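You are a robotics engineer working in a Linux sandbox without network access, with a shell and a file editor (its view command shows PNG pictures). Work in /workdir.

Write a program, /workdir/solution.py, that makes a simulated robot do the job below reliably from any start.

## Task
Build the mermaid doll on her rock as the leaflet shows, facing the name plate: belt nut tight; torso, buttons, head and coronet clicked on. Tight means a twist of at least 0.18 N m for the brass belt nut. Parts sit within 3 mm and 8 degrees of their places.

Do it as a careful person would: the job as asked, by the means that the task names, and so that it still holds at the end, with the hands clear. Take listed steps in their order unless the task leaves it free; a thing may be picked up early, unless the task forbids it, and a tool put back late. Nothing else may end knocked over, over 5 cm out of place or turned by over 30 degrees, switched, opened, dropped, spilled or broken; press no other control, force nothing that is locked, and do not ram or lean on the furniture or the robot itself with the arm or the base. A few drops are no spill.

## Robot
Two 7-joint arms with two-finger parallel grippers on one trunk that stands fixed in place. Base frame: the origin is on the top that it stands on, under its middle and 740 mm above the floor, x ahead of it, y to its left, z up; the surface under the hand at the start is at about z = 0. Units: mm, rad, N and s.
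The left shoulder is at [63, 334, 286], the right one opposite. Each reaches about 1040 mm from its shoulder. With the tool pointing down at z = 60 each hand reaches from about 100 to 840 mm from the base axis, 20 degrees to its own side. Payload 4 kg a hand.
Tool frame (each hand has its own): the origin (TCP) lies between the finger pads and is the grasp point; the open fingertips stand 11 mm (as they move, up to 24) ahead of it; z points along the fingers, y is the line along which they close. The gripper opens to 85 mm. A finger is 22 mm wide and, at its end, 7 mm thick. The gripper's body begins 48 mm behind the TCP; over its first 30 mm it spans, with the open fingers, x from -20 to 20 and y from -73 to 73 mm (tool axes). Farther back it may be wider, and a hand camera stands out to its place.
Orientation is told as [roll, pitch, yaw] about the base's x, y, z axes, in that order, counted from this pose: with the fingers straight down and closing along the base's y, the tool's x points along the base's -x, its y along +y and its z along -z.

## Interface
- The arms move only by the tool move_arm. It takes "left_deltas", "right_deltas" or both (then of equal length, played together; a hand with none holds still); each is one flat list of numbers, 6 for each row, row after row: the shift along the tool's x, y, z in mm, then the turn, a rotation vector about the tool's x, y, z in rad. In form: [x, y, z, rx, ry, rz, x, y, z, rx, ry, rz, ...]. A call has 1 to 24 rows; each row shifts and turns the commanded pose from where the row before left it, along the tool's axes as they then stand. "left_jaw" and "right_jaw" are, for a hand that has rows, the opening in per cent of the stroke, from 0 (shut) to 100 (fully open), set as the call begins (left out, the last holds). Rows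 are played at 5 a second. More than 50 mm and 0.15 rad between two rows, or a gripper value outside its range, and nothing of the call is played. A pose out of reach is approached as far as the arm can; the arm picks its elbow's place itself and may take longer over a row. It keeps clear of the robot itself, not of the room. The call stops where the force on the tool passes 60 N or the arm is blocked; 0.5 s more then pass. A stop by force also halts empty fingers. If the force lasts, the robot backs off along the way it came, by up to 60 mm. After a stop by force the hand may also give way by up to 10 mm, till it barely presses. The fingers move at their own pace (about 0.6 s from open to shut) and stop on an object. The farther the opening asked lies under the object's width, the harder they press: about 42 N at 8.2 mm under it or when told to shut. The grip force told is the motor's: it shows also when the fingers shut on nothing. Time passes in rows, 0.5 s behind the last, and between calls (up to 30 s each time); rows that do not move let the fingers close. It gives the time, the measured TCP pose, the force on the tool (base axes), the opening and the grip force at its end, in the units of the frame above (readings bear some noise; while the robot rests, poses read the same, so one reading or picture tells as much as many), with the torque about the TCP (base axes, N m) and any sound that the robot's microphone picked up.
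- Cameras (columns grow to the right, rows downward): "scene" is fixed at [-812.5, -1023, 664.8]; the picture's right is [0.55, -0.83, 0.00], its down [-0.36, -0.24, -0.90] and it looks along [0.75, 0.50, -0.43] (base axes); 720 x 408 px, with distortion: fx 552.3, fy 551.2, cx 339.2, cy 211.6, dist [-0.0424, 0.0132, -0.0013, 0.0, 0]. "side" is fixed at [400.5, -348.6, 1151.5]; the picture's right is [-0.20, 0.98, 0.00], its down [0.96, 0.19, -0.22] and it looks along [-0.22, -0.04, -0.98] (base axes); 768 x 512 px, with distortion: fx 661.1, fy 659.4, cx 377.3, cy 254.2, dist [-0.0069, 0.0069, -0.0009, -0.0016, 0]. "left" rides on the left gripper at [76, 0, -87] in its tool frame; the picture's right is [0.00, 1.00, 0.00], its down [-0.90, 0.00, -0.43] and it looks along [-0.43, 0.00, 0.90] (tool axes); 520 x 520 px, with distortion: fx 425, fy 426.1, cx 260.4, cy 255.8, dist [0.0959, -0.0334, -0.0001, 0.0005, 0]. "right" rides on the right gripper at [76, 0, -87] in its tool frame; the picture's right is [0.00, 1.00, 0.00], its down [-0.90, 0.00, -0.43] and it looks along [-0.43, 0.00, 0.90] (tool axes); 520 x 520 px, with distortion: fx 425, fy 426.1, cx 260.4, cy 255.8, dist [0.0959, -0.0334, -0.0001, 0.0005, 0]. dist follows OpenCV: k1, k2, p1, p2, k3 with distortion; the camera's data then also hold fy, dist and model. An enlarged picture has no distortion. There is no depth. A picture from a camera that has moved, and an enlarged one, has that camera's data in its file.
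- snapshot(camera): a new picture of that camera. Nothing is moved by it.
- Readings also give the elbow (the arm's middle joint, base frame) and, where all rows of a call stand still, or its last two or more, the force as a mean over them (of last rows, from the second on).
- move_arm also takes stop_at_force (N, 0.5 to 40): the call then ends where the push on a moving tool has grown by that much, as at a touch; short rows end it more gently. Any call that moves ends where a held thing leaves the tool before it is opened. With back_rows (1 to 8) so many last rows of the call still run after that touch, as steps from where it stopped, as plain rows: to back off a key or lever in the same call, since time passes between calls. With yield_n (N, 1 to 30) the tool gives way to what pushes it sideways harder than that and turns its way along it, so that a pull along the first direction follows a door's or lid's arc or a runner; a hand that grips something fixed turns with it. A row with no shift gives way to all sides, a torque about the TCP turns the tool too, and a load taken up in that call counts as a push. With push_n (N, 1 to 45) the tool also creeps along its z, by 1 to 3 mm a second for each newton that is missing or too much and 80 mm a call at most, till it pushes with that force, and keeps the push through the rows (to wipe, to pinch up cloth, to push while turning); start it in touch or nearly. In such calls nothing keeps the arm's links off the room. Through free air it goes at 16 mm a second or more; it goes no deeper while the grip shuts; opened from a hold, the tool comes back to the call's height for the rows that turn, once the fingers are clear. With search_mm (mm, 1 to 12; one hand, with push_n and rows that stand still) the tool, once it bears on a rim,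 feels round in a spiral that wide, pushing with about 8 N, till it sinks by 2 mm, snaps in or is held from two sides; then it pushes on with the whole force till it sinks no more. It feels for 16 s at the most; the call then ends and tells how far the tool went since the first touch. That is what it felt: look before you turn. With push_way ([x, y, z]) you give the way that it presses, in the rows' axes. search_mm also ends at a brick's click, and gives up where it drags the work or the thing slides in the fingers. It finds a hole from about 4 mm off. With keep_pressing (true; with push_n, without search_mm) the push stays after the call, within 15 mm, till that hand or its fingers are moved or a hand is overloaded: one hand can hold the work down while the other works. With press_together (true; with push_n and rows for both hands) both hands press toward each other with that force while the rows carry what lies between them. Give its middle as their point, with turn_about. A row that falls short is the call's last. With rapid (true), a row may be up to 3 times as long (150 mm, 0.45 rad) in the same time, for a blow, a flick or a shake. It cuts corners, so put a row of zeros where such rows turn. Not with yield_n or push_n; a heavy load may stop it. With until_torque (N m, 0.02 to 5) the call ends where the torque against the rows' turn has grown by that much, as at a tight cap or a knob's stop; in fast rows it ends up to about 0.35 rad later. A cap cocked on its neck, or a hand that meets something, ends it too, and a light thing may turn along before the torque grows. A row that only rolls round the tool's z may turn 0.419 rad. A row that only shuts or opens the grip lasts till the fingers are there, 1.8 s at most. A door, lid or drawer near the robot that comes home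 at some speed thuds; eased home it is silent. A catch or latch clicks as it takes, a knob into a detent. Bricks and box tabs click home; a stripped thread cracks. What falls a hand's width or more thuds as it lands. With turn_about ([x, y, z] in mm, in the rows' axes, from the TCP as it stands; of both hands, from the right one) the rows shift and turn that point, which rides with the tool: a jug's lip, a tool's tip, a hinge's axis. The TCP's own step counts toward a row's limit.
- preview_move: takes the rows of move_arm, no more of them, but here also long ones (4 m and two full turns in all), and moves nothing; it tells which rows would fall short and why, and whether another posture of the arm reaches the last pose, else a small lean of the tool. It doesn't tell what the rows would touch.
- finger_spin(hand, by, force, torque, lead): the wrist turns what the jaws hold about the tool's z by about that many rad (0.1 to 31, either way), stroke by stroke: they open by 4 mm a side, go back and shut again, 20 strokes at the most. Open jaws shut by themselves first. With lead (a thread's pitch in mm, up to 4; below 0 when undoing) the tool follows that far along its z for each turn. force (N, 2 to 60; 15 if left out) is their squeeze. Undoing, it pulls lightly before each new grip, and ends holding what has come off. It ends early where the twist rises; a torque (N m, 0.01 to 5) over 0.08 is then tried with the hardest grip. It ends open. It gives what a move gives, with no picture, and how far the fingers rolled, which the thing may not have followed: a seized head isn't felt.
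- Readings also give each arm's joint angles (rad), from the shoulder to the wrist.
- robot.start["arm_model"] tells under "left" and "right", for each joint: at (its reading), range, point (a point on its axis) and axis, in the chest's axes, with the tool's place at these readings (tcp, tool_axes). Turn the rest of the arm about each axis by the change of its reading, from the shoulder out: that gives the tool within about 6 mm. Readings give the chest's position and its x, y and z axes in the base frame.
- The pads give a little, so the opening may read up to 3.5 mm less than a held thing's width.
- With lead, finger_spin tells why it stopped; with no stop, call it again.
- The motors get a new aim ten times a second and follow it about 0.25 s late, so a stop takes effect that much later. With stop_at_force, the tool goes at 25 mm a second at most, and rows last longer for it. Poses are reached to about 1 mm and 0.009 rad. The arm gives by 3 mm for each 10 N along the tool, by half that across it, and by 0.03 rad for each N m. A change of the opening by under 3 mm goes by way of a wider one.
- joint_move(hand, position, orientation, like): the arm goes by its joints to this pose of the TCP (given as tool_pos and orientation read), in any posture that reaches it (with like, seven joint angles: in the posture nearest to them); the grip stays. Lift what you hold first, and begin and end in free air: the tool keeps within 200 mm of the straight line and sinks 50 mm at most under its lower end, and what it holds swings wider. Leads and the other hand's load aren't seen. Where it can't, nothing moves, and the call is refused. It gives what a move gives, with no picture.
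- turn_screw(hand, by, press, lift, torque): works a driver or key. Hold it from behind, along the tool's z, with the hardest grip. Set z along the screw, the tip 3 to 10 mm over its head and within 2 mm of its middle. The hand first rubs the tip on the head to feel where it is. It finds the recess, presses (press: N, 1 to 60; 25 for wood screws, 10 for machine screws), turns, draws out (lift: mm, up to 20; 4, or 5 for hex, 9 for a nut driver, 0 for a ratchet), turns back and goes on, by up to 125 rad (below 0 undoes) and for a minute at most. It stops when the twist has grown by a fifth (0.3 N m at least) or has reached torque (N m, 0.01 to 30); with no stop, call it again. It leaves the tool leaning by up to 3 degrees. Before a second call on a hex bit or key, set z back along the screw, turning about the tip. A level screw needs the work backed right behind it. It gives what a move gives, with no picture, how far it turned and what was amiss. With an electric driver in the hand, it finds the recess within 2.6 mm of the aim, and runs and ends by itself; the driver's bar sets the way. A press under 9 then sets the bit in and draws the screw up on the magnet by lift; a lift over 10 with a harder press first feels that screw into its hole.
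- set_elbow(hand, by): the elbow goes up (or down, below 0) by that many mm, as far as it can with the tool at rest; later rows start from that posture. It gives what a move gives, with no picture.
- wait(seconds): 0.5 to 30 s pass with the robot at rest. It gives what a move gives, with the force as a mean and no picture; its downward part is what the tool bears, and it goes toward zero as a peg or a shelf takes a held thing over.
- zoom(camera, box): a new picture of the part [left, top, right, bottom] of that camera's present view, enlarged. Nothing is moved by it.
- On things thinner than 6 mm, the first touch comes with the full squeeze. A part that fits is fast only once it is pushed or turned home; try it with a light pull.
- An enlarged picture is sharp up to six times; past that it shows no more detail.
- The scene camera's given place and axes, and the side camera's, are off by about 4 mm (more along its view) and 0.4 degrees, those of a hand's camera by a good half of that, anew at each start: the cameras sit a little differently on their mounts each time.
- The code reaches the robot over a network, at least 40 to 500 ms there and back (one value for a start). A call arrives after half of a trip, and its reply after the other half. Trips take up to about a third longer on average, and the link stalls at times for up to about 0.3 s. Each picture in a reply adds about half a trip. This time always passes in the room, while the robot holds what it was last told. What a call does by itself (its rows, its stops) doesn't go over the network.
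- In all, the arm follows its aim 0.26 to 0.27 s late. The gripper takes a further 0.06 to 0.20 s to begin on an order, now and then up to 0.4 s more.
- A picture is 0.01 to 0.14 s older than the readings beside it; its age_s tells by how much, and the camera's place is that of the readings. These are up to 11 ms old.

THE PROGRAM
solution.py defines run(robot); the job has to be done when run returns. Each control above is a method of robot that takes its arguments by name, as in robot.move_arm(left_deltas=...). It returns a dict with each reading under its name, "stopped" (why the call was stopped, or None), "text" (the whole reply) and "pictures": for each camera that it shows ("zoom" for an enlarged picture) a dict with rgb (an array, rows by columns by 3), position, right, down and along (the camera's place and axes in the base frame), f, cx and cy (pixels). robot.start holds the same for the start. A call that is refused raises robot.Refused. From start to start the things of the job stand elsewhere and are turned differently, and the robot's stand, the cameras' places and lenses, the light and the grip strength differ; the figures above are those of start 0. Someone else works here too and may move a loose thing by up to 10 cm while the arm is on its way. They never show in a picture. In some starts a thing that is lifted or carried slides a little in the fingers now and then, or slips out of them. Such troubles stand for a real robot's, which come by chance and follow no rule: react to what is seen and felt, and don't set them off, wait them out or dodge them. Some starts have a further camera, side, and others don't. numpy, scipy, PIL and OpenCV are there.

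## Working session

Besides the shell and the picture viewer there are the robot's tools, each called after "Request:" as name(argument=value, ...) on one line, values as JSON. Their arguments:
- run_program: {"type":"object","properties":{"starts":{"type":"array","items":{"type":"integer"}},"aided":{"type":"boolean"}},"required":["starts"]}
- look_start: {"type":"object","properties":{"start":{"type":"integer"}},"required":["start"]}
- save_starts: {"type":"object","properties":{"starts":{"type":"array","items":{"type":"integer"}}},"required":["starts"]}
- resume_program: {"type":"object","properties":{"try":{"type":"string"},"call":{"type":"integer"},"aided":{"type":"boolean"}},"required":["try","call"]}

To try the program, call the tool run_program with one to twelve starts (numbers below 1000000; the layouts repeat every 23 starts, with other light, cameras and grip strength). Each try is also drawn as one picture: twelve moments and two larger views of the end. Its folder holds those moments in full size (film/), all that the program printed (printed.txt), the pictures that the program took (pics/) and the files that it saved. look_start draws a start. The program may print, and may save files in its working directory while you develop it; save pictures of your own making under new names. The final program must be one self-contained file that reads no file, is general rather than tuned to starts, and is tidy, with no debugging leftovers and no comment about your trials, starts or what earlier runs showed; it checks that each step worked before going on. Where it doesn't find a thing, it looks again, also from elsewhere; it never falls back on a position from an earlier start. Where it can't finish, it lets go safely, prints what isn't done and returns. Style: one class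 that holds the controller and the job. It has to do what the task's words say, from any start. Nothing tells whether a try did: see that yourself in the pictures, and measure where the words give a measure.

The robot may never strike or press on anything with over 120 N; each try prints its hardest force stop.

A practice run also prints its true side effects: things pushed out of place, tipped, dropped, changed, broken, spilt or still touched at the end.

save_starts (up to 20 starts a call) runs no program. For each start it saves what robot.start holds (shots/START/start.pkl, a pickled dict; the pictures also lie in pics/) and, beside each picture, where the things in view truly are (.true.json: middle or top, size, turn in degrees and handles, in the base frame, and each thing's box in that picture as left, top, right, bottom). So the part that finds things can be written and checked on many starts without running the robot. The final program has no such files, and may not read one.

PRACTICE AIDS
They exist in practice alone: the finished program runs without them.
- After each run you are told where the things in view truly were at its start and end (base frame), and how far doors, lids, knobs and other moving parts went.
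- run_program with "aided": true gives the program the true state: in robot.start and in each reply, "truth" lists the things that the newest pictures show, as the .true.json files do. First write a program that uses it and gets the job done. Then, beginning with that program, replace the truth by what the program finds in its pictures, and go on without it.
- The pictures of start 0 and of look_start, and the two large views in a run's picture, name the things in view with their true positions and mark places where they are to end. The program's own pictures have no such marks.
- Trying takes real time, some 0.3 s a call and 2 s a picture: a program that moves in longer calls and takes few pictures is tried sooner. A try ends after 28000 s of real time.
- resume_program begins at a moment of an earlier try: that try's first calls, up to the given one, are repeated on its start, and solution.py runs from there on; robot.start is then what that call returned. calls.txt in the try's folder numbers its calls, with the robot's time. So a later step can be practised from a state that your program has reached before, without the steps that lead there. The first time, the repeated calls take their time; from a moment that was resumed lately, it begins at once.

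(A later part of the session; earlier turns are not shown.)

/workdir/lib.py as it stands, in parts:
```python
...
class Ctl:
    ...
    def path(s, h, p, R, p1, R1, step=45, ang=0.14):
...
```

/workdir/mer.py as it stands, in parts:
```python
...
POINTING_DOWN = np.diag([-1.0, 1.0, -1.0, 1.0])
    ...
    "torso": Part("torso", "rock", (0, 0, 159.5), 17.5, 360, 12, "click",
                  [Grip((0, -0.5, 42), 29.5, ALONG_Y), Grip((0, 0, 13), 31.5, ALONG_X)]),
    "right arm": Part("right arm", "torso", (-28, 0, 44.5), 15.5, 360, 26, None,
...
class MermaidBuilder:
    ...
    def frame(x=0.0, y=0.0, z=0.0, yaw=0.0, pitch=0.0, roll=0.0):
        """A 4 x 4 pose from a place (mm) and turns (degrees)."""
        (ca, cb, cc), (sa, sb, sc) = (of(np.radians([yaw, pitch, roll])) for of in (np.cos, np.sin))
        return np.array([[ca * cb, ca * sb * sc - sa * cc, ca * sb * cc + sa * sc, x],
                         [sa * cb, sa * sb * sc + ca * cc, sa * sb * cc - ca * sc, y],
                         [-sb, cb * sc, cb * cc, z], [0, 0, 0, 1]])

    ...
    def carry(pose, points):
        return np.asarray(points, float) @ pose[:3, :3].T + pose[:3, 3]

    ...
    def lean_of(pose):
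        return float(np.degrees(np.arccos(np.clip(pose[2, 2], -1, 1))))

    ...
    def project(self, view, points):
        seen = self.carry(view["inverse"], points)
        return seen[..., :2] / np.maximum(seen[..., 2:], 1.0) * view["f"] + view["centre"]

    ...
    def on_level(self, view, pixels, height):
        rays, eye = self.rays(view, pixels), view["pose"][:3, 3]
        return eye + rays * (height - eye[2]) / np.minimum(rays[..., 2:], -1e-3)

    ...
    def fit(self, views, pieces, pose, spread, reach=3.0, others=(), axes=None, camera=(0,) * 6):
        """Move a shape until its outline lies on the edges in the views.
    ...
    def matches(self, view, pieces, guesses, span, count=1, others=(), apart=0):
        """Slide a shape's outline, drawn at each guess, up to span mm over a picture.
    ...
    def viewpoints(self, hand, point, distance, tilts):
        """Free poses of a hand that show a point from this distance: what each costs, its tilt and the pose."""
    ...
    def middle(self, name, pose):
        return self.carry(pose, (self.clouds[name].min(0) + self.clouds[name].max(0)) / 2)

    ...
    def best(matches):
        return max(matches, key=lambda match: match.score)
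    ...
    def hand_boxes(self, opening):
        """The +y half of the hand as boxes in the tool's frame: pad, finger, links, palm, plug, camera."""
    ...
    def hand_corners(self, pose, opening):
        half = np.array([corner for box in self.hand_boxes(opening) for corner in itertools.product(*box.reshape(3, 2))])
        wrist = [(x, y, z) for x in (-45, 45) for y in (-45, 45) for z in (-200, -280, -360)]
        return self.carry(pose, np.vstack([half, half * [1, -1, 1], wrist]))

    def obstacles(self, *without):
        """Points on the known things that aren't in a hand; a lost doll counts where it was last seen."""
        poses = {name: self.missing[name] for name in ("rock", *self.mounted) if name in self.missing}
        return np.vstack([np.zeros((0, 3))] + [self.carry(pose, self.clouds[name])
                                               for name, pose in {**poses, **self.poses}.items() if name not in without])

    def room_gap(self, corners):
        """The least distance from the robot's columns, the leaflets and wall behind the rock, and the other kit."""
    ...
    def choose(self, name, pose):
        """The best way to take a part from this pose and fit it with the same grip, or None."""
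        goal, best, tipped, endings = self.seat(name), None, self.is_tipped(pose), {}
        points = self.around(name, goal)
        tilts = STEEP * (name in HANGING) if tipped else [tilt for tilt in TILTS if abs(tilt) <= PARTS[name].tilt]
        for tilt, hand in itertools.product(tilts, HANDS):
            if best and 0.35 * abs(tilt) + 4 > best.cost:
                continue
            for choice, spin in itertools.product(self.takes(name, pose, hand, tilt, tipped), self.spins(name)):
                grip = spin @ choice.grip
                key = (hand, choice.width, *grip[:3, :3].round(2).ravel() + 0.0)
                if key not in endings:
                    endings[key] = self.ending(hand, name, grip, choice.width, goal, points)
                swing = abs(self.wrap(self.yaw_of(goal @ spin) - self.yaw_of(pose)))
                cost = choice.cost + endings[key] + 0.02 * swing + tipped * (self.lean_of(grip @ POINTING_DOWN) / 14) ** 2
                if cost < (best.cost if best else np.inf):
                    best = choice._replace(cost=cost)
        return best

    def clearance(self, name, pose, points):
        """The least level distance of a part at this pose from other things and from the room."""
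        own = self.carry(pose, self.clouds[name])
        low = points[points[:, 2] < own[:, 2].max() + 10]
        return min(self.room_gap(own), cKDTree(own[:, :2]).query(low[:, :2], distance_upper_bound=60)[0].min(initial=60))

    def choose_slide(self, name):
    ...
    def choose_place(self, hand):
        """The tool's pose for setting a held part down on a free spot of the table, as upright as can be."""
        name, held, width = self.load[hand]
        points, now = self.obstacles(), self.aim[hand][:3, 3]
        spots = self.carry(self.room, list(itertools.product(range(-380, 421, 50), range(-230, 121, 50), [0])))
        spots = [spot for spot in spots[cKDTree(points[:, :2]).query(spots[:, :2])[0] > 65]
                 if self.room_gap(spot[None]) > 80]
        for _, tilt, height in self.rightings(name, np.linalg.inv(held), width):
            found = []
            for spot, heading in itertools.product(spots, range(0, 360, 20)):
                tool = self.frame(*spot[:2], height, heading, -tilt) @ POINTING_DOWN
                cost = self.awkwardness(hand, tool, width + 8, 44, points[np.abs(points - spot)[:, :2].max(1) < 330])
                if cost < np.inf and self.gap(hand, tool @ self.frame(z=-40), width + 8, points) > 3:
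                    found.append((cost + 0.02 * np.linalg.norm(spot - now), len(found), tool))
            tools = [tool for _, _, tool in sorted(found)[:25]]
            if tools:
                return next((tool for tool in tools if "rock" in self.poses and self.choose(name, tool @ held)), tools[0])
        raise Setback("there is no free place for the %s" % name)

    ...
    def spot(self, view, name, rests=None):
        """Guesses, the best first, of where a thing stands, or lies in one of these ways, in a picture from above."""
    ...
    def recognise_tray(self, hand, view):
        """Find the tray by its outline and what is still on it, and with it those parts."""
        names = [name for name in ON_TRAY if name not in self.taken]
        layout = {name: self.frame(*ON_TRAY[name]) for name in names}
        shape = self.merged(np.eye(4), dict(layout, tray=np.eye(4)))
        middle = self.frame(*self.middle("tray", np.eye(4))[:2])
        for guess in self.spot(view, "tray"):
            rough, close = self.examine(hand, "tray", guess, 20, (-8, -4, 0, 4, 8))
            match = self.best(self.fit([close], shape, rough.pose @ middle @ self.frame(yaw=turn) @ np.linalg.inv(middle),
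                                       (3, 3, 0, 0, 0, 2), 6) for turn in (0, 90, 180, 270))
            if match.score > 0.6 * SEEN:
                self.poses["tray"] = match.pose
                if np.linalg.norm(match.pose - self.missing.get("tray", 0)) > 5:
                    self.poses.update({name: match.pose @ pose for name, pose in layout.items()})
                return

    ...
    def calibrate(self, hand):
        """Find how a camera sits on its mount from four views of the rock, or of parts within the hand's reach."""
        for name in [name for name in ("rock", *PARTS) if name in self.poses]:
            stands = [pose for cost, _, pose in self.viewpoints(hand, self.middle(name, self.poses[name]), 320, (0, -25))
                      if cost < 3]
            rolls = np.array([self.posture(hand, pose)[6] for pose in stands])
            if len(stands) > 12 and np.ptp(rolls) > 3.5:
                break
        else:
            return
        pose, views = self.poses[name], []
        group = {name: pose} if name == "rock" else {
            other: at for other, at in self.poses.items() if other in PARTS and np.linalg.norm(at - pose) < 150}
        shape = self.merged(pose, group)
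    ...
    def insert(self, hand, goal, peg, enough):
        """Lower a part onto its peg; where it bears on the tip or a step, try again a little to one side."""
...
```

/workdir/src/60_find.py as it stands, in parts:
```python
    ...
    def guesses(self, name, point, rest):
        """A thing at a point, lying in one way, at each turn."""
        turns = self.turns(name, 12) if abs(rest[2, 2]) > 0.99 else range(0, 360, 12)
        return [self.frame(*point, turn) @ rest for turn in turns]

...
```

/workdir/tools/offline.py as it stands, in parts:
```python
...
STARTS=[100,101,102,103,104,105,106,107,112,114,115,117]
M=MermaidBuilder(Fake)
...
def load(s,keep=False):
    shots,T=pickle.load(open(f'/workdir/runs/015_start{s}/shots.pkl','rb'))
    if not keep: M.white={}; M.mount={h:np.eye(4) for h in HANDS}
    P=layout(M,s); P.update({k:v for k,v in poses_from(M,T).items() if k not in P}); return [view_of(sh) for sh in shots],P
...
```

```bash
cd /workdir && sed -i 's/Grip((0, -0.5, 42), 29.5, ALONG_Y)/Grip((0, -0.7, 42), 30, ALONG_Y)/' src/04_parts.py && python3 - <<'EOF'
def rep(p,a,b):
    s=open(p).read(); assert a in s,(p,a); open(p,'w').write(s.replace(a,b))
rep('src/30_room.py','''        half = np.array([corner for box in self.hand_boxes(opening) for corner in itertools.product(*box.reshape(3, 2))])
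''','''        half = np.vstack([list(itertools.product(*box.reshape(3, 2))) for box in self.hand_boxes(opening)])
''')
rep('src/30_room.py','''        return np.vstack([np.zeros((0, 3))] + [self.carry(pose, self.clouds[name])
                                               for name, pose in {**poses, **self.poses}.items() if name not in without])
''','''        poses.update(self.poses)
        return np.vstack([np.zeros((0, 3))]
                         + [self.carry(pose, self.clouds[name]) for name, pose in poses.items() if name not in without])
''')
rep('src/50_plan.py','''                cost = choice.cost + endings[key] + 0.02 * swing + tipped * (self.lean_of(grip @ POINTING_DOWN) / 14) ** 2
''','''                lean = self.lean_of(grip @ POINTING_DOWN) * tipped
                cost = choice.cost + endings[key] + 0.02 * swing + (lean / 14) ** 2
''')
rep('src/50_plan.py','''        return min(self.room_gap(own), cKDTree(own[:, :2]).query(low[:, :2], distance_upper_bound=60)[0].min(initial=60))
''','''        gaps = cKDTree(own[:, :2]).query(low[:, :2], distance_upper_bound=60)[0]
        return min(self.room_gap(own), gaps.min(initial=60))
''')
rep('src/50_plan.py','''                return next((tool for tool in tools if "rock" in self.poses and self.choose(name, tool @ held)), tools[0])
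''','''                handy = (tool for tool in tools if "rock" in self.poses and self.choose(name, tool @ held))
                return next(handy, tools[0])
''')
rep('src/60_find.py','''            match = self.best(self.fit([close], shape, rough.pose @ middle @ self.frame(yaw=turn) @ np.linalg.inv(middle),
                                       (3, 3, 0, 0, 0, 2), 6) for turn in (0, 90, 180, 270))
''','''            starts = [rough.pose @ middle @ self.frame(yaw=turn) @ np.linalg.inv(middle) for turn in (0, 90, 180, 270)]
            match = self.best(self.fit([close], shape, start, (3, 3, 0, 0, 0, 2), 6) for start in starts)
''')
rep('src/60_find.py','''            stands = [pose for cost, _, pose in self.viewpoints(hand, self.middle(name, self.poses[name]), 320, (0, -25))
                      if cost < 3]
''','''            point = self.middle(name, self.poses[name])
            stands = [pose for cost, _, pose in self.viewpoints(hand, point, 320, (0, -25)) if cost < 3]
''')
EOF
python3 build.py && awk 'length>120' mer.py | cut -c1-60; N=12 python3 tools/layouts.py 1; cat > /tmp/t.py <<'EOF'
import sys; sys.path.insert(0,'/workdir/tools')
from offline import *
for s in STARTS[:6]:
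    V,P=load(s); M.room=None; M.poses={}
    out=[]
    for n in ['urchin','starfish','seaweed','coral','fin','purple tail section','nut','frill','tray','boulder']:
        key='rock' if n=='boulder' else n
        if key not in P: continue
        d=[min([np.linalg.norm(M.middle(n,g)[:2]-M.middle(n,P[key])[:2]) for g in M.spot(v,n)]+[999]) for v in V if v['f']<500]
        out.append('%s %d/%d'%(n[:4],sum(x<25 for x in d),len(d)))
    print(s,out,flush=True)
EOF
time python3 /tmp/t.py
```

```text
1 urc:L/5 sta:R/10 sea:L/20 cor:L12/14 fin:R-26/28 pur:R-26/15 blu:L/8 tea:L/4 gre:L/5 fri:L/5 nut:L/4 tor:L/4 9s
100 ['urch 1/5', 'star 3/5', 'seaw 0/5', 'cora 2/5', 'fin 2/5', 'purp 3/5', 'nut 1/5', 'fril 1/5', 'tray 2/5', 'boul 2/5']
101 ['urch 0/5', 'star 2/5', 'seaw 1/5', 'cora 2/5', 'fin 2/5', 'purp 2/5', 'nut 1/5', 'fril 1/5', 'tray 3/5', 'boul 2/5']
102 ['urch 0/5', 'star 2/5', 'seaw 1/5', 'cora 2/5', 'fin 1/5', 'purp 1/5', 'nut 1/5', 'fril 1/5', 'tray 3/5', 'boul 2/5']
103 ['urch 0/5', 'star 2/5', 'seaw 2/5', 'cora 2/5', 'fin 1/5', 'purp 1/5', 'nut 1/5', 'fril 1/5', 'tray 3/5', 'boul 2/5']
104 ['urch 1/5', 'star 2/5', 'seaw 1/5', 'cora 2/5', 'fin 2/5', 'purp 1/5', 'nut 1/5', 'fril 1/5', 'tray 2/5', 'boul 2/5']
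105 ['urch 0/5', 'star 2/5', 'seaw 2/5', 'cora 2/5', 'fin 2/5', 'purp 1/5', 'nut 1/5', 'fril 1/5', 'tray 2/5', 'boul 2/5']
real	4m3.432s
user	3m39.721s
sys	0m0.750s
```

```bash
cd /workdir && grep -n -A22 "def spot" src_ctx5/60_find.py; cat > /tmp/t.py <<'EOF'
import sys; sys.path.insert(0,'/workdir/tools')
from offline import *
for s in STARTS[:6]:
    V,P=load(s); M.room=None; M.poses={}
    for n in ['urchin','seaweed']:
        out=[]
        for v in V:
            if v['f']>500: continue
            px=M.project(v,M.middle(n,P[n]))
            if (px<0).any() or (px>520).any(): continue
            under=M.on_level(v,v['centre']-[0,30],0)
            ms=M.matches(v,M.shapes[n],M.guesses(n,under,np.eye(4)),np.inf,5)
            out.append((px.round().tolist(),[(k,round(m.score,2)) for k,m in enumerate(ms) if np.linalg.norm((m.pose-P[n])[:2,3])<25],len(M.spot(v,n))))
        print(s,n,P[n][:2,3],out,flush=True)
EOF
time python3 /tmp/t.py
```

```text
8:    def spot(self, view, name, level=0.0):
9-        """Guesses, the best first, of where a thing stands in a picture from above."""
10-        under = self.on_level(view, view["centre"] - [0, 30], level)
11-        guesses = [self.frame(*under, turn) for turn in self.turns(name, 12)]
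12-        others, found = self.obstacles(), []
13-        for match in self.matches(view, self.shapes[name], guesses, np.inf, 5):
14-            place = match.pose[:3, 3]
15-            pixels = self.project(view, self.carry(match.pose, self.clouds[name][::7]))
16-            shown = ((pixels > 0) & (pixels < PICTURE)).all(1) & (self.first_hits(view, pixels, view["hand"])[1] < 0)
17-            taken = (np.linalg.norm(others[:, :2] - place[:2], axis=1) < 6).any()
18-            far = self.room is not None and np.linalg.norm(place - self.room[:3, 3]) > 560
19-            if match.score > 0.15 and shown.mean() > 0.8 and self.room_gap(place[None]) > 0 and not (taken or far):
20-                found.append(match.pose)
21-        return found[:3]
22-
23-    def examine(self, hand, name, guess, doubt, turns):
24-        """Measure a standing thing that is within doubt (mm) of a guess, turned by about one of the turns."""
25-        view = self.close_up(hand, self.carry(guess, self.clouds[name]), doubt + 5)
26-        shape, others = self.shapes[name], self.company(view, name)
27-        starts = [match.pose for match in self.matches(view, shape, [self.turned(guess, turn) for turn in turns],
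28-                                                       doubt, 3, others)] if doubt > 4 else []
29-        lean = 3 if guess[2, 3] > 50 else 0
30-        spread = (3, 3, 0.2 * lean, lean, lean, 6 if len(self.turns(name, 1)) > 1 else 0)
100 urchin [ 483. -157.] [([513.0, 352.0], [(3, 0.46)], 3), ([129.0, 142.0], [(0, 0.69)], 3), ([4.0, 357.0], [], 3)]
100 seaweed [  25.7 -124.1] [([455.0, 358.0], [], 3)]
101 urchin [569. 393.] [([430.0, 376.0], [], 3)]
101 seaweed [327.5 421.8] [([268.0, 255.0], [(2, 0.34)], 3)]
102 urchin [526. 404.] [([405.0, 348.0], [], 3)]
102 seaweed [254.7 476.9] [([239.0, 180.0], [(0, 0.55), (1, 0.54), (2, 0.53), (3, 0.52)], 3)]
103 urchin [528. 401.] [([405.0, 350.0], [], 3)]
103 seaweed [191.7 406.6] [([159.0, 204.0], [(0, 0.52), (1, 0.51), (3, 0.38)], 3), ([57.0, 59.0], [(0, 0.58), (1, 0.48), (2, 0.45), (3, 0.43), (4, 0.35)], 3)]
104 urchin [499. 413.] [([388.0, 332.0], [(0, 0.7)], 3)]
104 seaweed [271.5 450.8] [([238.0, 208.0], [(0, 0.47), (1, 0.47), (2, 0.42)], 3)]
105 urchin [568. 399.] [([433.0, 370.0], [], 3)]
105 seaweed [324.4 395.8] [([255.0, 272.0], [(0, 0.4), (3, 0.35)], 3), ([161.0, 8.0], [(0, 0.55), (1, 0.51), (2, 0.41), (3, 0.39)], 3)]
real	0m37.489s
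user	0m35.543s
sys	0m0.377s
```

Request:
run_program(starts=[1,2,6,9,18,10,16,8], aided=true)

```text
start 1: the program ran to its end; ended at 1443 s after 449 calls; force stops 0; side effects: none; picture: runs/026_start1/film.png
truly, at the start (base frame, mm): display rock middle [279.0, 101.0, 88.0], turned -99.0 degrees; pink tail fin middle [172.0, 257.0, 6.0], turned -126.0 degrees; purple tail section middle [183.0, 428.0, 12.0], turned -80.0 degrees; blue tail section middle [452.0, 266.0, 12.0], turned -99.0 degrees; teal tail section middle [394.0, 346.0, 12.0], turned -99.0 degrees; green tail section middle [371.0, 264.0, 12.0], turned -99.0 degrees; yellow hip frill middle [492.0, 329.0, 5.0], turned -97.0 degrees; right doll arm middle [325.0, -118.0, 53.0], turned -111.0 degrees; left doll arm middle [299.0, -186.0, 53.0], turned -111.0 degrees; pearl necklace middle [160.0, -110.0, 12.0], turned -111.0 degrees; red yarn wig middle [222.0, -191.0, 47.0], turned -111.0 degrees; red coral middle [320.0, 357.0, 31.0], turned -99.0 degrees; felt seaweed middle [308.0, 428.0, 35.0], turned -134.0 degrees; orange starfish middle [234.0, 336.0, 7.0], turned -134.0 degrees; white sea urchin middle [537.0, 392.0, 10.0], turned -113.0 degrees; brass belt nut middle [416.0, 424.0, 6.0], turned -99.0 degrees
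truly, at the end (base frame, mm): display rock middle [279.0, 101.0, 88.0], turned -99.0 degrees; pink tail fin middle [172.0, 257.0, 6.0], turned -126.0 degrees; purple tail section middle [183.0, 428.0, 12.0], turned -80.0 degrees; blue tail section middle [452.0, 266.0, 12.0], turned -99.0 degrees; teal tail section middle [394.0, 346.0, 12.0], turned -99.0 degrees; green tail section middle [371.0, 264.0, 12.0], turned -99.0 degrees; yellow hip frill middle [492.0, 329.0, 5.0], turned -97.0 degrees; right doll arm middle [267.0, 138.0, 181.0], turned -99.0 degrees; left doll arm middle [256.0, 69.0, 181.0], turned -98.0 degrees; pearl necklace middle [279.0, 102.0, 219.0], turned -129.0 degrees; red yarn wig middle [281.0, 100.0, 243.0], turned -102.0 degrees; red coral middle [320.0, 357.0, 31.0], turned -99.0 degrees; felt seaweed middle [308.0, 428.0, 35.0], turned -134.0 degrees; orange starfish middle [234.0, 336.0, 7.0], turned -134.0 degrees; white sea urchin middle [537.0, 392.0, 10.0], turned -113.0 degrees; brass belt nut middle [416.0, 424.0, 6.0], turned -99.0 degrees
FAILED right arm
FAILED wig
FAILED coronet

start 2: the program ran to its end; ended at 1549 s after 496 calls; force stops 0; side effects: none; picture: runs/026_start2/film.png
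truly, at the start (base frame, mm): display rock middle [208.0, -464.0, 88.0], turned -99.0 degrees; pink tail fin middle [203.0, -315.0, 6.0], turned -109.0 degrees; purple tail section middle [247.0, -166.0, 12.0], turned -101.0 degrees; blue tail section middle [381.0, -300.0, 12.0], turned -99.0 degrees; teal tail section middle [323.0, -219.0, 12.0], turned -99.0 degrees; green tail section middle [300.0, -302.0, 12.0], turned -99.0 degrees; yellow hip frill middle [393.0, -206.0, 5.0], turned -103.0 degrees; right doll arm middle [272.0, -705.0, 53.0], turned -107.0 degrees; left doll arm middle [251.0, -774.0, 53.0], turned -107.0 degrees; pearl necklace middle [107.0, -708.0, 12.0], turned -107.0 degrees; red yarn wig middle [175.0, -784.0, 47.0], turned -107.0 degrees; red coral middle [59.0, -209.0, 31.0], turned -134.0 degrees; felt seaweed middle [152.0, -97.0, 35.0], turned -80.0 degrees; orange starfish middle [161.0, -192.0, 7.0], turned -134.0 degrees; white sea urchin middle [430.0, -122.0, 10.0], turned -131.0 degrees; brass belt nut middle [347.0, -143.0, 6.0], turned -98.0 degrees
truly, at the end (base frame, mm): display rock middle [208.0, -464.0, 88.0], turned -99.0 degrees; pink tail fin middle [203.0, -315.0, 6.0], turned -109.0 degrees; purple tail section middle [247.0, -166.0, 12.0], turned -101.0 degrees; blue tail section middle [381.0, -300.0, 12.0], turned -99.0 degrees; teal tail section middle [323.0, -219.0, 12.0], turned -99.0 degrees; green tail section middle [300.0, -302.0, 12.0], turned -99.0 degrees; yellow hip frill middle [393.0, -206.0, 5.0], turned -103.0 degrees; right doll arm middle [196.0, -427.0, 181.0], turned -99.0 degrees; left doll arm middle [185.0, -496.0, 181.0], turned -98.0 degrees; pearl necklace middle [209.0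, -465.0, 219.0], turned -159.0 degrees; red yarn wig middle [210.0, -465.0, 243.0], turned -104.0 degrees; red coral middle [59.0, -209.0, 31.0], turned -134.0 degrees; felt seaweed middle [152.0, -97.0, 35.0], turned -80.0 degrees; orange starfish middle [161.0, -192.0, 7.0], turned -134.0 degrees; white sea urchin middle [430.0, -122.0, 10.0], turned -131.0 degrees; brass belt nut middle [347.0, -143.0, 6.0], turned -98.0 degrees
FAILED left arm
FAILED wig
FAILED coronet

start 6: the program ran to its end; ended at 868 s after 293 calls; force stops 0; side effects: none; picture: runs/026_start6/film.png
truly, at the start (base frame, mm): display rock middle [279.0, 101.0, 88.0], turned -99.0 degrees; pink tail fin middle [193.0, 231.0, 6.0], turned -77.0 degrees; purple tail section middle [337.0, 431.0, 12.0], turned -99.0 degrees; blue tail section middle [452.0, 266.0, 12.0], turned -99.0 degrees; teal tail section middle [394.0, 346.0, 12.0], turned -99.0 degrees; green tail section middle [371.0, 264.0, 12.0], turned -99.0 degrees; yellow hip frill middle [495.0, 344.0, 5.0], turned -105.0 degrees; right doll arm middle [355.0, -121.0, 53.0], turned -101.0 degrees; left doll arm middle [340.0, -192.0, 53.0], turned -101.0 degrees; pearl necklace middle [190.0, -141.0, 12.0], turned -101.0 degrees; red yarn wig middle [266.0, -210.0, 47.0], turned -101.0 degrees; red coral middle [320.0, 357.0, 31.0], turned -99.0 degrees; felt seaweed middle [286.0, 406.0, 35.0], turned -107.0 degrees; orange starfish middle [160.0, 345.0, 7.0], turned -70.0 degrees; white sea urchin middle [572.0, 411.0, 10.0], turned -79.0 degrees; brass belt nut middle [416.0, 424.0, 6.0], turned -99.0 degrees
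truly, at the end (base frame, mm): display rock middle [279.0, 101.0, 88.0], turned -99.0 degrees; pink tail fin middle [182.0, 158.0, 19.0], turned -105.0 degrees; purple tail section middle [337.0, 431.0, 12.0], turned -99.0 degrees; blue tail section middle [452.0, 266.0, 12.0], turned -99.0 degrees; teal tail section middle [356.0, 379.0, 12.0], turned -98.0 degrees; green tail section middle [321.0, 265.0, 12.0], turned -99.0 degrees; yellow hip frill middle [495.0, 344.0, 5.0], turned -105.0 degrees; right doll arm middle [355.0, -121.0, 53.0], turned -101.0 degrees; left doll arm middle [340.0, -192.0, 53.0], turned -101.0 degrees; pearl necklace middle [190.0, -141.0, 12.0], turned -101.0 degrees; red yarn wig middle [266.0, -210.0, 47.0], turned -101.0 degrees; red coral middle [312.0, 167.0, 59.0], turned -97.0 degrees; felt seaweed middle [283.0, 280.0, 9.0], turned 9.0 degrees; orange starfish middle [260.0, 176.0, 35.0], turned 117.0 degrees; white sea urchin middle [479.0, 74.0, 12.0], turned -112.0 degrees; brass belt nut middle [416.0, 424.0, 6.0], turned -99.0 degrees
FAILED seaweed
FAILED urchin
FAILED fin

start 9: the program ran to its end; ended at 1364 s after 553 calls; force stops 0; side effects: none; picture: runs/026_start9/film.png
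truly, at the start (base frame, mm): display rock middle [279.0, 101.0, 88.0], turned -99.0 degrees; pink tail fin middle [214.0, 275.0, 6.0], turned -82.0 degrees; purple tail section middle [171.0, 456.0, 12.0], turned -106.0 degrees; blue tail section middle [452.0, 266.0, 12.0], turned -99.0 degrees; teal tail section middle [394.0, 346.0, 12.0], turned -99.0 degrees; green tail section middle [371.0, 264.0, 12.0], turned -99.0 degrees; yellow hip frill middle [496.0, 336.0, 5.0], turned -101.0 degrees; right doll arm middle [364.0, -137.0, 53.0], turned -102.0 degrees; left doll arm middle [348.0, -208.0, 53.0], turned -102.0 degrees; pearl necklace middle [199.0, -153.0, 12.0], turned -102.0 degrees; red yarn wig middle [273.0, -224.0, 47.0], turned -102.0 degrees; red coral middle [320.0, 357.0, 31.0], turned -99.0 degrees; felt seaweed middle [327.0, 421.0, 35.0], turned -120.0 degrees; orange starfish middle [151.0, 361.0, 7.0], turned -113.0 degrees; white sea urchin middle [569.0, 393.0, 10.0], turned -104.0 degrees; brass belt nut middle [416.0, 424.0, 6.0], turned -99.0 degrees
truly, at the end (base frame, mm): display rock middle [279.0, 101.0, 88.0], turned -99.0 degrees; pink tail fin middle [213.0, 276.0, 6.0], turned -78.0 degrees; purple tail section middle [279.0, 102.0, 40.0], turned -44.0 degrees; blue tail section middle [198.0, 181.0, 12.0], turned -79.0 degrees; teal tail section middle [254.0, 262.0, 19.0], turned -2.0 degrees; green tail section middle [279.0, 101.0, 64.0], turned -99.0 degrees; yellow hip frill middle [279.0, 101.0, 81.0], turned -100.0 degrees; right doll arm middle [364.0, -137.0, 53.0], turned -102.0 degrees; left doll arm middle [348.0, -208.0, 53.0], turned -102.0 degrees; pearl necklace middle [199.0, -153.0, 12.0], turned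 -102.0 degrees; red yarn wig middle [273.0, -224.0, 47.0], turned -102.0 degrees; red coral middle [320.0, 357.0, 31.0], turned -99.0 degrees; felt seaweed middle [327.0, 421.0, 35.0], turned -120.0 degrees; orange starfish middle [262.0, 174.0, 35.0], turned -25.0 degrees; white sea urchin middle [569.0, 393.0, 10.0], turned -104.0 degrees; brass belt nut middle [416.0, 424.0, 6.0], turned -99.0 degrees
FAILED blue tail section
FAILED teal tail section
FAILED green tail section
FAILED frill

start 18: the program ran to its end; ended at 701 s after 281 calls; force stops 0; side effects: none; picture: runs/026_start18/film.png
truly, at the start (base frame, mm): display rock middle [279.0, 101.0, 88.0], turned -99.0 degrees; pink tail fin middle [235.0, 280.0, 6.0], turned -122.0 degrees; purple tail section middle [196.0, 462.0, 12.0], turned -81.0 degrees; blue tail section middle [451.0, 267.0, 12.0], turned -116.0 degrees; teal tail section middle [394.0, 346.0, 12.0], turned -99.0 degrees; green tail section middle [397.0, 232.0, 12.0], turned -118.0 degrees; yellow hip frill middle [474.0, 344.0, 5.0], turned -99.0 degrees; right doll arm middle [371.0, -135.0, 53.0], turned -99.0 degrees; left doll arm middle [359.0, -206.0, 53.0], turned -99.0 degrees; pearl necklace middle [207.0, -161.0, 12.0], turned -99.0 degrees; red yarn wig middle [285.0, -227.0, 47.0], turned -99.0 degrees; red coral middle [320.0, 357.0, 31.0], turned -99.0 degrees; felt seaweed middle [324.0, 433.0, 35.0], turned -107.0 degrees; orange starfish middle [154.0, 367.0, 7.0], turned -77.0 degrees; white sea urchin middle [545.0, 401.0, 10.0], turned -75.0 degrees; brass belt nut middle [416.0, 424.0, 6.0], turned -99.0 degrees
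truly, at the end (base frame, mm): display rock middle [279.0, 101.0, 88.0], turned -99.0 degrees; pink tail fin middle [235.0, 280.0, 6.0], turned -122.0 degrees; purple tail section middle [196.0, 462.0, 12.0], turned -81.0 degrees; blue tail section middle [451.0, 267.0, 12.0], turned -116.0 degrees; teal tail section middle [394.0, 346.0, 12.0], turned -99.0 degrees; green tail section middle [397.0, 232.0, 12.0], turned -118.0 degrees; yellow hip frill middle [474.0, 344.0, 5.0], turned -99.0 degrees; right doll arm middle [267.0, 138.0, 180.0], turned -99.0 degrees; left doll arm middle [374.0, 13.0, 7.0], turned 143.0 degrees; pearl necklace middle [207.0, -160.0, 12.0], turned -99.0 degrees; red yarn wig middle [285.0, -226.0, 47.0], turned -99.0 degrees; red coral middle [320.0, 357.0, 31.0], turned -99.0 degrees; felt seaweed middle [324.0, 433.0, 35.0], turned -107.0 degrees; orange starfish middle [260.0, 174.0, 35.0], turned -99.0 degrees; white sea urchin middle [545.0, 401.0, 10.0], turned -75.0 degrees; brass belt nut middle [105.0, 160.0, 6.0], turned 24.0 degrees
FAILED left arm

start 10: the program ran to its end; ended at 1100 s after 423 calls; force stops 1, the hardest at 72 N; side effects: none; picture: runs/026_start10/film.png
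truly, at the start (base frame, mm): display rock middle [279.0, 101.0, 88.0], turned -99.0 degrees; pink tail fin middle [164.0, 245.0, 6.0], turned -103.0 degrees; purple tail section middle [337.0, 431.0, 12.0], turned -99.0 degrees; blue tail section middle [452.0, 266.0, 12.0], turned -99.0 degrees; teal tail section middle [394.0, 346.0, 12.0], turned -99.0 degrees; green tail section middle [371.0, 264.0, 12.0], turned -99.0 degrees; yellow hip frill middle [491.0, 334.0, 5.0], turned -97.0 degrees; right doll arm middle [356.0, -128.0, 53.0], turned -100.0 degrees; left doll arm middle [344.0, -200.0, 53.0], turned -99.0 degrees; pearl necklace middle [192.0, -153.0, 12.0], turned -99.0 degrees; red yarn wig middle [270.0, -220.0, 47.0], turned -99.0 degrees; red coral middle [320.0, 357.0, 31.0], turned -99.0 degrees; felt seaweed middle [255.0, 476.0, 35.0], turned -70.0 degrees; orange starfish middle [168.0, 397.0, 7.0], turned -68.0 degrees; white sea urchin middle [526.0, 404.0, 10.0], turned -123.0 degrees; brass belt nut middle [416.0, 424.0, 6.0], turned -99.0 degrees
truly, at the end (base frame, mm): display rock middle [278.0, 100.0, 88.0], turned -98.0 degrees; pink tail fin middle [164.0, 245.0, 6.0], turned -103.0 degrees; purple tail section middle [337.0, 431.0, 12.0], turned -99.0 degrees; blue tail section middle [452.0, 266.0, 12.0], turned -99.0 degrees; teal tail section middle [394.0, 346.0, 12.0], turned -99.0 degrees; green tail section middle [371.0, 264.0, 12.0], turned -99.0 degrees; yellow hip frill middle [491.0, 334.0, 5.0], turned -97.0 degrees; right doll arm middle [356.0, -129.0, 53.0], turned -99.0 degrees; left doll arm middle [344.0, -200.0, 53.0], turned -99.0 degrees; pearl necklace middle [233.0, -29.0, 8.0], turned -104.0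 degrees; red yarn wig middle [270.0, -220.0, 47.0], turned -99.0 degrees; red coral middle [320.0, 357.0, 31.0], turned -99.0 degrees; felt seaweed middle [255.0, 476.0, 35.0], turned -70.0 degrees; orange starfish middle [167.0, 396.0, 7.0], turned -74.0 degrees; white sea urchin middle [526.0, 404.0, 10.0], turned -123.0 degrees; brass belt nut middle [416.0, 424.0, 6.0], turned -99.0 degrees
FAILED starfish
FAILED necklace
FAILED head

start 16: the program ran to its end; ended at 888 s after 284 calls; force stops 0; side effects: none; picture: runs/026_start16/film.png
truly, at the start (base frame, mm): display rock middle [279.0, 101.0, 88.0], turned -99.0 degrees; pink tail fin middle [222.0, 273.0, 6.0], turned -90.0 degrees; purple tail section middle [337.0, 431.0, 12.0], turned -99.0 degrees; blue tail section middle [452.0, 266.0, 12.0], turned -99.0 degrees; teal tail section middle [399.0, 339.0, 12.0], turned -121.0 degrees; green tail section middle [385.0, 250.0, 12.0], turned -104.0 degrees; yellow hip frill middle [508.0, 341.0, 5.0], turned -91.0 degrees; right doll arm middle [301.0, -135.0, 53.0], turned -120.0 degrees; left doll arm middle [264.0, -197.0, 53.0], turned -120.0 degrees; pearl necklace middle [139.0, -100.0, 12.0], turned -120.0 degrees; red yarn wig middle [188.0, -189.0, 47.0], turned -120.0 degrees; red coral middle [320.0, 357.0, 31.0], turned -99.0 degrees; felt seaweed middle [270.0, 422.0, 35.0], turned -127.0 degrees; orange starfish middle [177.0, 382.0, 7.0], turned -115.0 degrees; white sea urchin middle [563.0, 391.0, 10.0], turned -126.0 degrees; brass belt nut middle [416.0, 424.0, 6.0], turned -99.0 degrees
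truly, at the end (base frame, mm): display rock middle [279.0, 101.0, 88.0], turned -99.0 degrees; pink tail fin middle [222.0, 273.0, 6.0], turned -90.0 degrees; purple tail section middle [337.0, 431.0, 12.0], turned -99.0 degrees; blue tail section middle [452.0, 266.0, 12.0], turned -99.0 degrees; teal tail section middle [399.0, 339.0, 12.0], turned -121.0 degrees; green tail section middle [385.0, 250.0, 12.0], turned -104.0 degrees; yellow hip frill middle [508.0, 341.0, 5.0], turned -91.0 degrees; right doll arm middle [300.0, -135.0, 53.0], turned -120.0 degrees; left doll arm middle [264.0, -197.0, 53.0], turned -120.0 degrees; pearl necklace middle [141.0, -99.0, 12.0], turned -121.0 degrees; red yarn wig middle [99.0, 157.0, 24.0], turned -91.0 degrees; red coral middle [320.0, 357.0, 31.0], turned -99.0 degrees; felt seaweed middle [270.0, 422.0, 35.0], turned -127.0 degrees; orange starfish middle [114.0, 336.0, 7.0], turned -116.0 degrees; white sea urchin middle [563.0, 391.0, 10.0], turned -126.0 degrees; brass belt nut middle [416.0, 424.0, 6.0], turned -99.0 degrees
FAILED starfish
FAILED wig
FAILED coronet

start 8: the program ran to its end; ended at 1472 s after 542 calls; force stops 0; side effects: none; picture: runs/026_start8/film.png
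truly, at the start (base frame, mm): display rock middle [208.0, -464.0, 88.0], turned -99.0 degrees; pink tail fin middle [230.0, -268.0, 6.0], turned -135.0 degrees; purple tail section middle [266.0, -156.0, 12.0], turned -114.0 degrees; blue tail section middle [381.0, -300.0, 12.0], turned -99.0 degrees; teal tail section middle [352.0, -184.0, 12.0], turned -87.0 degrees; green tail section middle [301.0, -301.0, 12.0], turned -111.0 degrees; yellow hip frill middle [429.0, -228.0, 5.0], turned -90.0 degrees; right doll arm middle [272.0, -719.0, 53.0], turned -119.0 degrees; left doll arm middle [236.0, -782.0, 53.0], turned -119.0 degrees; pearl necklace middle [110.0, -686.0, 12.0], turned -119.0 degrees; red yarn wig middle [160.0, -775.0, 47.0], turned -119.0 degrees; red coral middle [103.0, -242.0, 31.0], turned -73.0 degrees; felt seaweed middle [26.0, -125.0, 35.0], turned -69.0 degrees; orange starfish middle [185.0, -199.0, 7.0], turned -99.0 degrees; white sea urchin middle [483.0, -157.0, 10.0], turned -101.0 degrees; brass belt nut middle [376.0, -110.0, 6.0], turned -114.0 degrees
truly, at the end (base frame, mm): display rock middle [208.0, -464.0, 88.0], turned -99.0 degrees; pink tail fin middle [-37.0, -857.0, 6.0], turned -78.0 degrees; purple tail section middle [266.0, -156.0, 12.0], turned -114.0 degrees; blue tail section middle [381.0, -300.0, 12.0], turned -99.0 degrees; teal tail section middle [351.0, -183.0, 12.0], turned -87.0 degrees; green tail section middle [301.0, -301.0, 12.0], turned -111.0 degrees; yellow hip frill middle [429.0, -228.0, 5.0], turned -90.0 degrees; right doll arm middle [272.0, -719.0, 53.0], turned -119.0 degrees; left doll arm middle [236.0, -782.0, 53.0], turned -119.0 degrees; pearl necklace middle [110.0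, -686.0, 12.0], turned -119.0 degrees; red yarn wig middle [160.0, -775.0, 47.0], turned -119.0 degrees; red coral middle [241.0, -398.0, 59.0], turned -98.0 degrees; felt seaweed middle [218.0, -540.0, 63.0], turned -97.0 degrees; orange starfish middle [168.0, -176.0, 7.0], turned -144.0 degrees; white sea urchin middle [168.0, -529.0, 38.0], turned 167.0 degrees; brass belt nut middle [376.0, -110.0, 6.0], turned -114.0 degrees
FAILED starfish
FAILED fin
no time for purple!
```

```bash
cd /workdir; ./lc 026_start1 '== torso' | head -120; tail -1 runs/026_start1/log.txt
```

```text
[46 137s] == torso real 201 cpu 32
[46 137s] grasp torso right cost 4 tilt -0 w 30 lean 0
[49 151s] examine #25 r torso 0.64 [266.5 -68.7 8. ] -111 d [-0.4 -1. 0 0 0 -0.2]
[51 156s] examine #26 r torso 0.67 [266.8 -68.7 8. ] -111 d [-0.1 0.3 0 0 0 0 ]
[64 181s] ['lower'] move_arm {'heard': 'snap'} F [-1.2 1.6 2.5] w 28.9 z 217.0
[64 181s] lower -0.4
[64 181s] press True dz 0.0
[69 186s] INSPECT #33 torso 0.44 height 0.2 lean 0.0 turn 0.5 xy [-0.2 0.2]
[69 186s] == right arm real 277 cpu 39
[69 186s] grasp right arm right cost 11 tilt -0 w 16 lean 0
[71 193s] examine #34 r right arm 0.73 [ 339. -131.4 76.2] -111 d [ 0.4 -0.4 0.2 -0.2 -1.5 -0.3]
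[73 198s] examine #35 r right arm 0.71 [ 339.3 -131.1 76.5] -111 d [-0.3 0.1 0.3 0.1 0.1 -0.1]
[86 227s] lower -0.5
[91 233s] inspect #42 [ 4.5 3.8 7.4 29.8 29.9 30.1]
[91 233s] Setback: the right arm is not on its peg
[92 237s] == right arm real 357 cpu 44
[92 237s] search ('right arm',)
[95 239s] examine #44 r right arm 0.00 [ 340 -131.4 76. ] -111 d [ 0 0.6 0 0 0.1 -0.3]
[98 239s] LYING #43-47 right arm none [10.8 9.4 12.6 13.1 11.9 9.7] cpu 50 [([267.0, 138.0, 180.0], -99.0, [32.0, 52.0, 65.0])]
[105 312s] examine #49 l right arm 0.00 [ 339.5 -131.2 76. ] -111 d [0 0 0 0 0 0]
[111 382s] LYING #48-53 right arm none [12.5 14.6 10.6 8.9 9.9 11.2] cpu 55 [([267.0, 138.0, 180.0], -99.0, [32.0, 52.0, 65.0])]
[112 389s] Setback: search time
[113 390s] FAILED right arm
[113 390s] == left arm real 648 cpu 151
[113 390s] grasp left arm left cost 11 tilt 0 w 16 lean 0
[115 393s] examine #54 l left arm 0.75 [ 317.7 -187.6 76.1] -111 d [ 1.5 -0.2 0.1 -0.2 1.5 0.1]
[117 398s] examine #55 l left arm 0.77 [ 317.8 -187.4 76.3] -111 d [-0.2 0 0.2 -0.1 -0.2 0.1]
[130 425s] lower 12.9 5.3
[138 436s] INSPECT #63 left arm 0.35 height 9.5 lean 0.8 turn -1.7 xy [-0.1 -0.3]
[138 436s] PUSH_DOWN left arm
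[138 436s] poke left tilt -0
[147 466s] INSPECT #65 left arm 0.35 height 0.3 lean 0.0 turn -3.0 xy [0.1 0.3]
[147 466s] == right button real 768 cpu 161
[147 466s] grasp right button left cost 7 tilt 0 w 16 lean 0
[151 484s] examine #66 l right button 0.71 [193.6 -23.9 8. ] -111 d [-0.7 -0.5 0 0 0 0 ]
[153 488s] examine #67 l right button 0.66 [193.9 -23.7 8. ] -111 d [-0.2 0.2 0 0 0 0 ]
[166 512s] lower -0.4
[167 514s] ['press'] row 6: FORCE {'heard': 'snap'} F [-1.2 2.9 1.7] w 16.0 z 237.7
[167 514s] press True dz -1.0
[172 520s] INSPECT #74 right button 0.59 height 0.2 lean 0.0 turn 0.0 xy [0 0.3]
[172 520s] == left button real 844 cpu 165
[172 520s] grasp left button left cost 7 tilt -0 w 16 lean 0
[175 527s] examine #75 l left button 0.74 [179.2 -60.9 8. ] -111 d [-0.1 -0.8 0 0 0 0 ]
[177 531s] examine #76 l left button 0.70 [179.3 -61. 8. ] -111 d [ 0 0.1 0 0 0 0 ]
[190 555s] lower -0.3
[191 558s] ['press'] row 7: FORCE {'heard': 'snap'} F [-0.1 1.3 0.2] w 16.0 z 237.3
[191 558s] press True dz -1.3
[196 563s] INSPECT #83 left button 0.63 height 0.4 lean 0.0 turn 0.0 xy [0 0.4]
[196 563s] == necklace real 921 cpu 169
[196 563s] grasp necklace left cost 10 tilt -0 w 27 lean 0
[198 569s] examine #84 l necklace 0.80 [ 160.2 -110.4 8. ] -111 d [-0.1 -0.8 0 0 0 -0.4]
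[200 574s] examine #85 l necklace 0.80 [ 160 -110.5 8. ] -111 d [ 0.2 -0.1 0 0 0 0.5]
[213 600s] lower -0.8
[218 606s] INSPECT #92 necklace 0.79 height 2.3 lean 0.0 turn 0.1 xy [-0.3 0.9]
[218 606s] == head real 987 cpu 174
[218 606s] grasp head left cost 13 tilt -12 w 40 lean 0
[220 611s] examine #93 l head 0.83 [ 243. -132.1 8. ] -111 d [ 0.8 -0.3 0 0 0 -0.1]
[222 616s] examine #94 l head 0.78 [ 242.9 -131.9 8. ] -111 d [-0.1 -0.2 0 0 0 0 ]
[235 642s] lower 4.9
[236 645s] ['press'] move_arm {'heard': 'snap'} F [-1.6 -0.5 11.3] w 39.3 z 263.3
[236 645s] press True dz -5.3
[241 651s] INSPECT #101 head 0.03 height -0.4 lean 0.0 turn 0.0 xy [0 0]
[241 651s] == wig real 1062 cpu 179
[241 651s] grasp wig left cost 8 tilt -0 w 56 lean 0
[245 666s] examine #102 l wig 0.75 [ 220.9 -190.3 75.4] -109 d [ 0.3 -0.2 0.4 -1. -2. 2.3]
[247 670s] examine #103 l wig 0.78 [ 221.8 -190.4 75.6] -110 d [-0.2 0.9 0.3 -1.2 0 -1.2]
[260 700s] lower 3.7
[265 705s] INSPECT #110 wig 0.74 height 3.4 lean 1.7 turn -1.1 xy [-0.1 -0.3]
[265 705s] PUSH_DOWN wig
[265 705s] poke left tilt -0
[267 720s] ['push_down'] row 15: FORCE F [-0.4 -0.1 0.8] w 12.7 z 297.3
[272 724s] INSPECT #112 wig 0.72 height 2.8 lean 0.6 turn -3.5 xy [-0.5 -0.2]
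[272 724s] PUSH_DOWN wig
[272 724s] poke left tilt -0
[274 738s] ['push_down'] row 15: FORCE F [ 0.2 -0.2 0 ] w 12.9 z 297.1
[279 742s] INSPECT #114 wig 0.60 height 2.8 lean 0.0 turn -4.9 xy [-0.1 0.6]
[279 742s] TURN_PART wig 4.9
[279 742s] grasp wig left cost 10 tilt -0 w 56 lean 0 4
[281 748s] examine #115 l wig 0.66 [278.3 101. 269.2] -100 d [ 0.2 -1.4 0.7 0.4 -2.2 3.3]
[283 754s] examine #116 l wig 0.70 [278.7 100.9 270 ] -100 d [ 0 0.4 0.8 -0.2 -0.4 0.3]
[289 764s] Setback: ENOUGH
[290 766s] FAILED wig
[290 766s] == coronet real 1240 cpu 200
[290 766s] SLIDE coronet False
[290 766s] grasp coronet left cost 2 tilt 0 w 20 lean 0
[294 784s] examine #118 l coronet 0.80 [ 140.8 -159.8 8. ] -111 d [ 0.4 -1.2 0 0 0 -0.4]
[296 789s] examine #119 l coronet 0.78 [ 140.9 -160.1 8. ] -111 d [ 0.2 0.2 0 0 0 0.2]
[301 798s] SET_DOWN coronet
[306 825s] set [ 1.2 -178.4 0 ] lean 0 True
[306 825s] SLIDE coronet False
[306 825s] grasp coronet left cost 2 tilt -0 w 20 lean 0
[308 845s] examine #122 l coronet 0.69 [ 1.3 -178.8 0 ] -116 d [ 0.3 0.3 0 0 0 -1. ]
[310 850s] examine #123 l coronet 0.62 [ 1.4 -178.6 0 ] -116 d [-0.2 0 0 0 0 0 ]
[315 858s] SET_DOWN coronet
[320 888s] set [ 2.2 -178. 0 ] lean 0 True
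[320 888s] SLIDE coronet False
[320 888s] grasp coronet left cost 2 tilt -0 w 20 lean 0
[322 908s] examine #126 l coronet 0.68 [ 2.8 -179.2 0 ] -115 d [ 0.9 1.1 0 0 0 0.2]
[324 913s] examine #127 l coronet 0.65 [ 2.9 -179.1 0 ] -115 d [-0.1 0.1 0 0 0 0.5]
[329 922s] SET_DOWN coronet
[334 948s] set [ 2.6 -180.8 0 ] lean 0 True
[334 948s] SLIDE coronet False
[334 948s] grasp coronet left cost 2 tilt -0 w 20 lean 0
[336 969s] examine #130 l coronet 0.69 [ 3. -181.2 0 ] -116 d [ 0.2 0.5 0 0 0 -0.3]
[338 974s] examine #131 l coronet 0.63 [ 3. -181. 0] -116 d [-0.1 -0.1 0 0 0 0 ]
[343 983s] SET_DOWN coronet
[346 1006s] ['set_down'] row 15: FORCE F [-0.3 0.4 -0.8] w 20.4 z 26.1
[348 1010s] set [ 3.5 -180 0 ] lean 0 True
[348 1010s] SLIDE coronet False
[348 1010s] grasp coronet left cost 2 tilt -0 w 20 lean 0
[350 1036s] examine #134 l coronet 0.70 [ 3.5 -180.6 0 ] -115 d [ 0.5 0.2 0 0 0 -0.3]
[352 1041s] examine #135 l coronet 0.63 [ 3.7 -180.3 0 ] -115 d [-0.3 0.1 0 0 0 -0.1]
[357 1050s] SET_DOWN coronet
[362 1081s] set [ 3.7 -181. 0 ] lean 0 True
[362 1081s] Setback: there is no free grip on the coronet
[363 1082s] == coronet real 1885 cpu 376
[363 1082s] SLIDE coronet False
[363 1082s] grasp coronet left cost 2 tilt -0 w 20 lean 0
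[365 1106s] examine #138 l coronet 0.69 [ 4.2 -181.3 0 ] -115 d [ 0.1 0.5 0 0 0 0.6]
[367 1111s] examine #139 l coronet 0.62 [ 4.2 -181.3 0 ] -115 d [0 0 0 0 0 0.1]
[449 1443s] END real 2482 cpu 556
```

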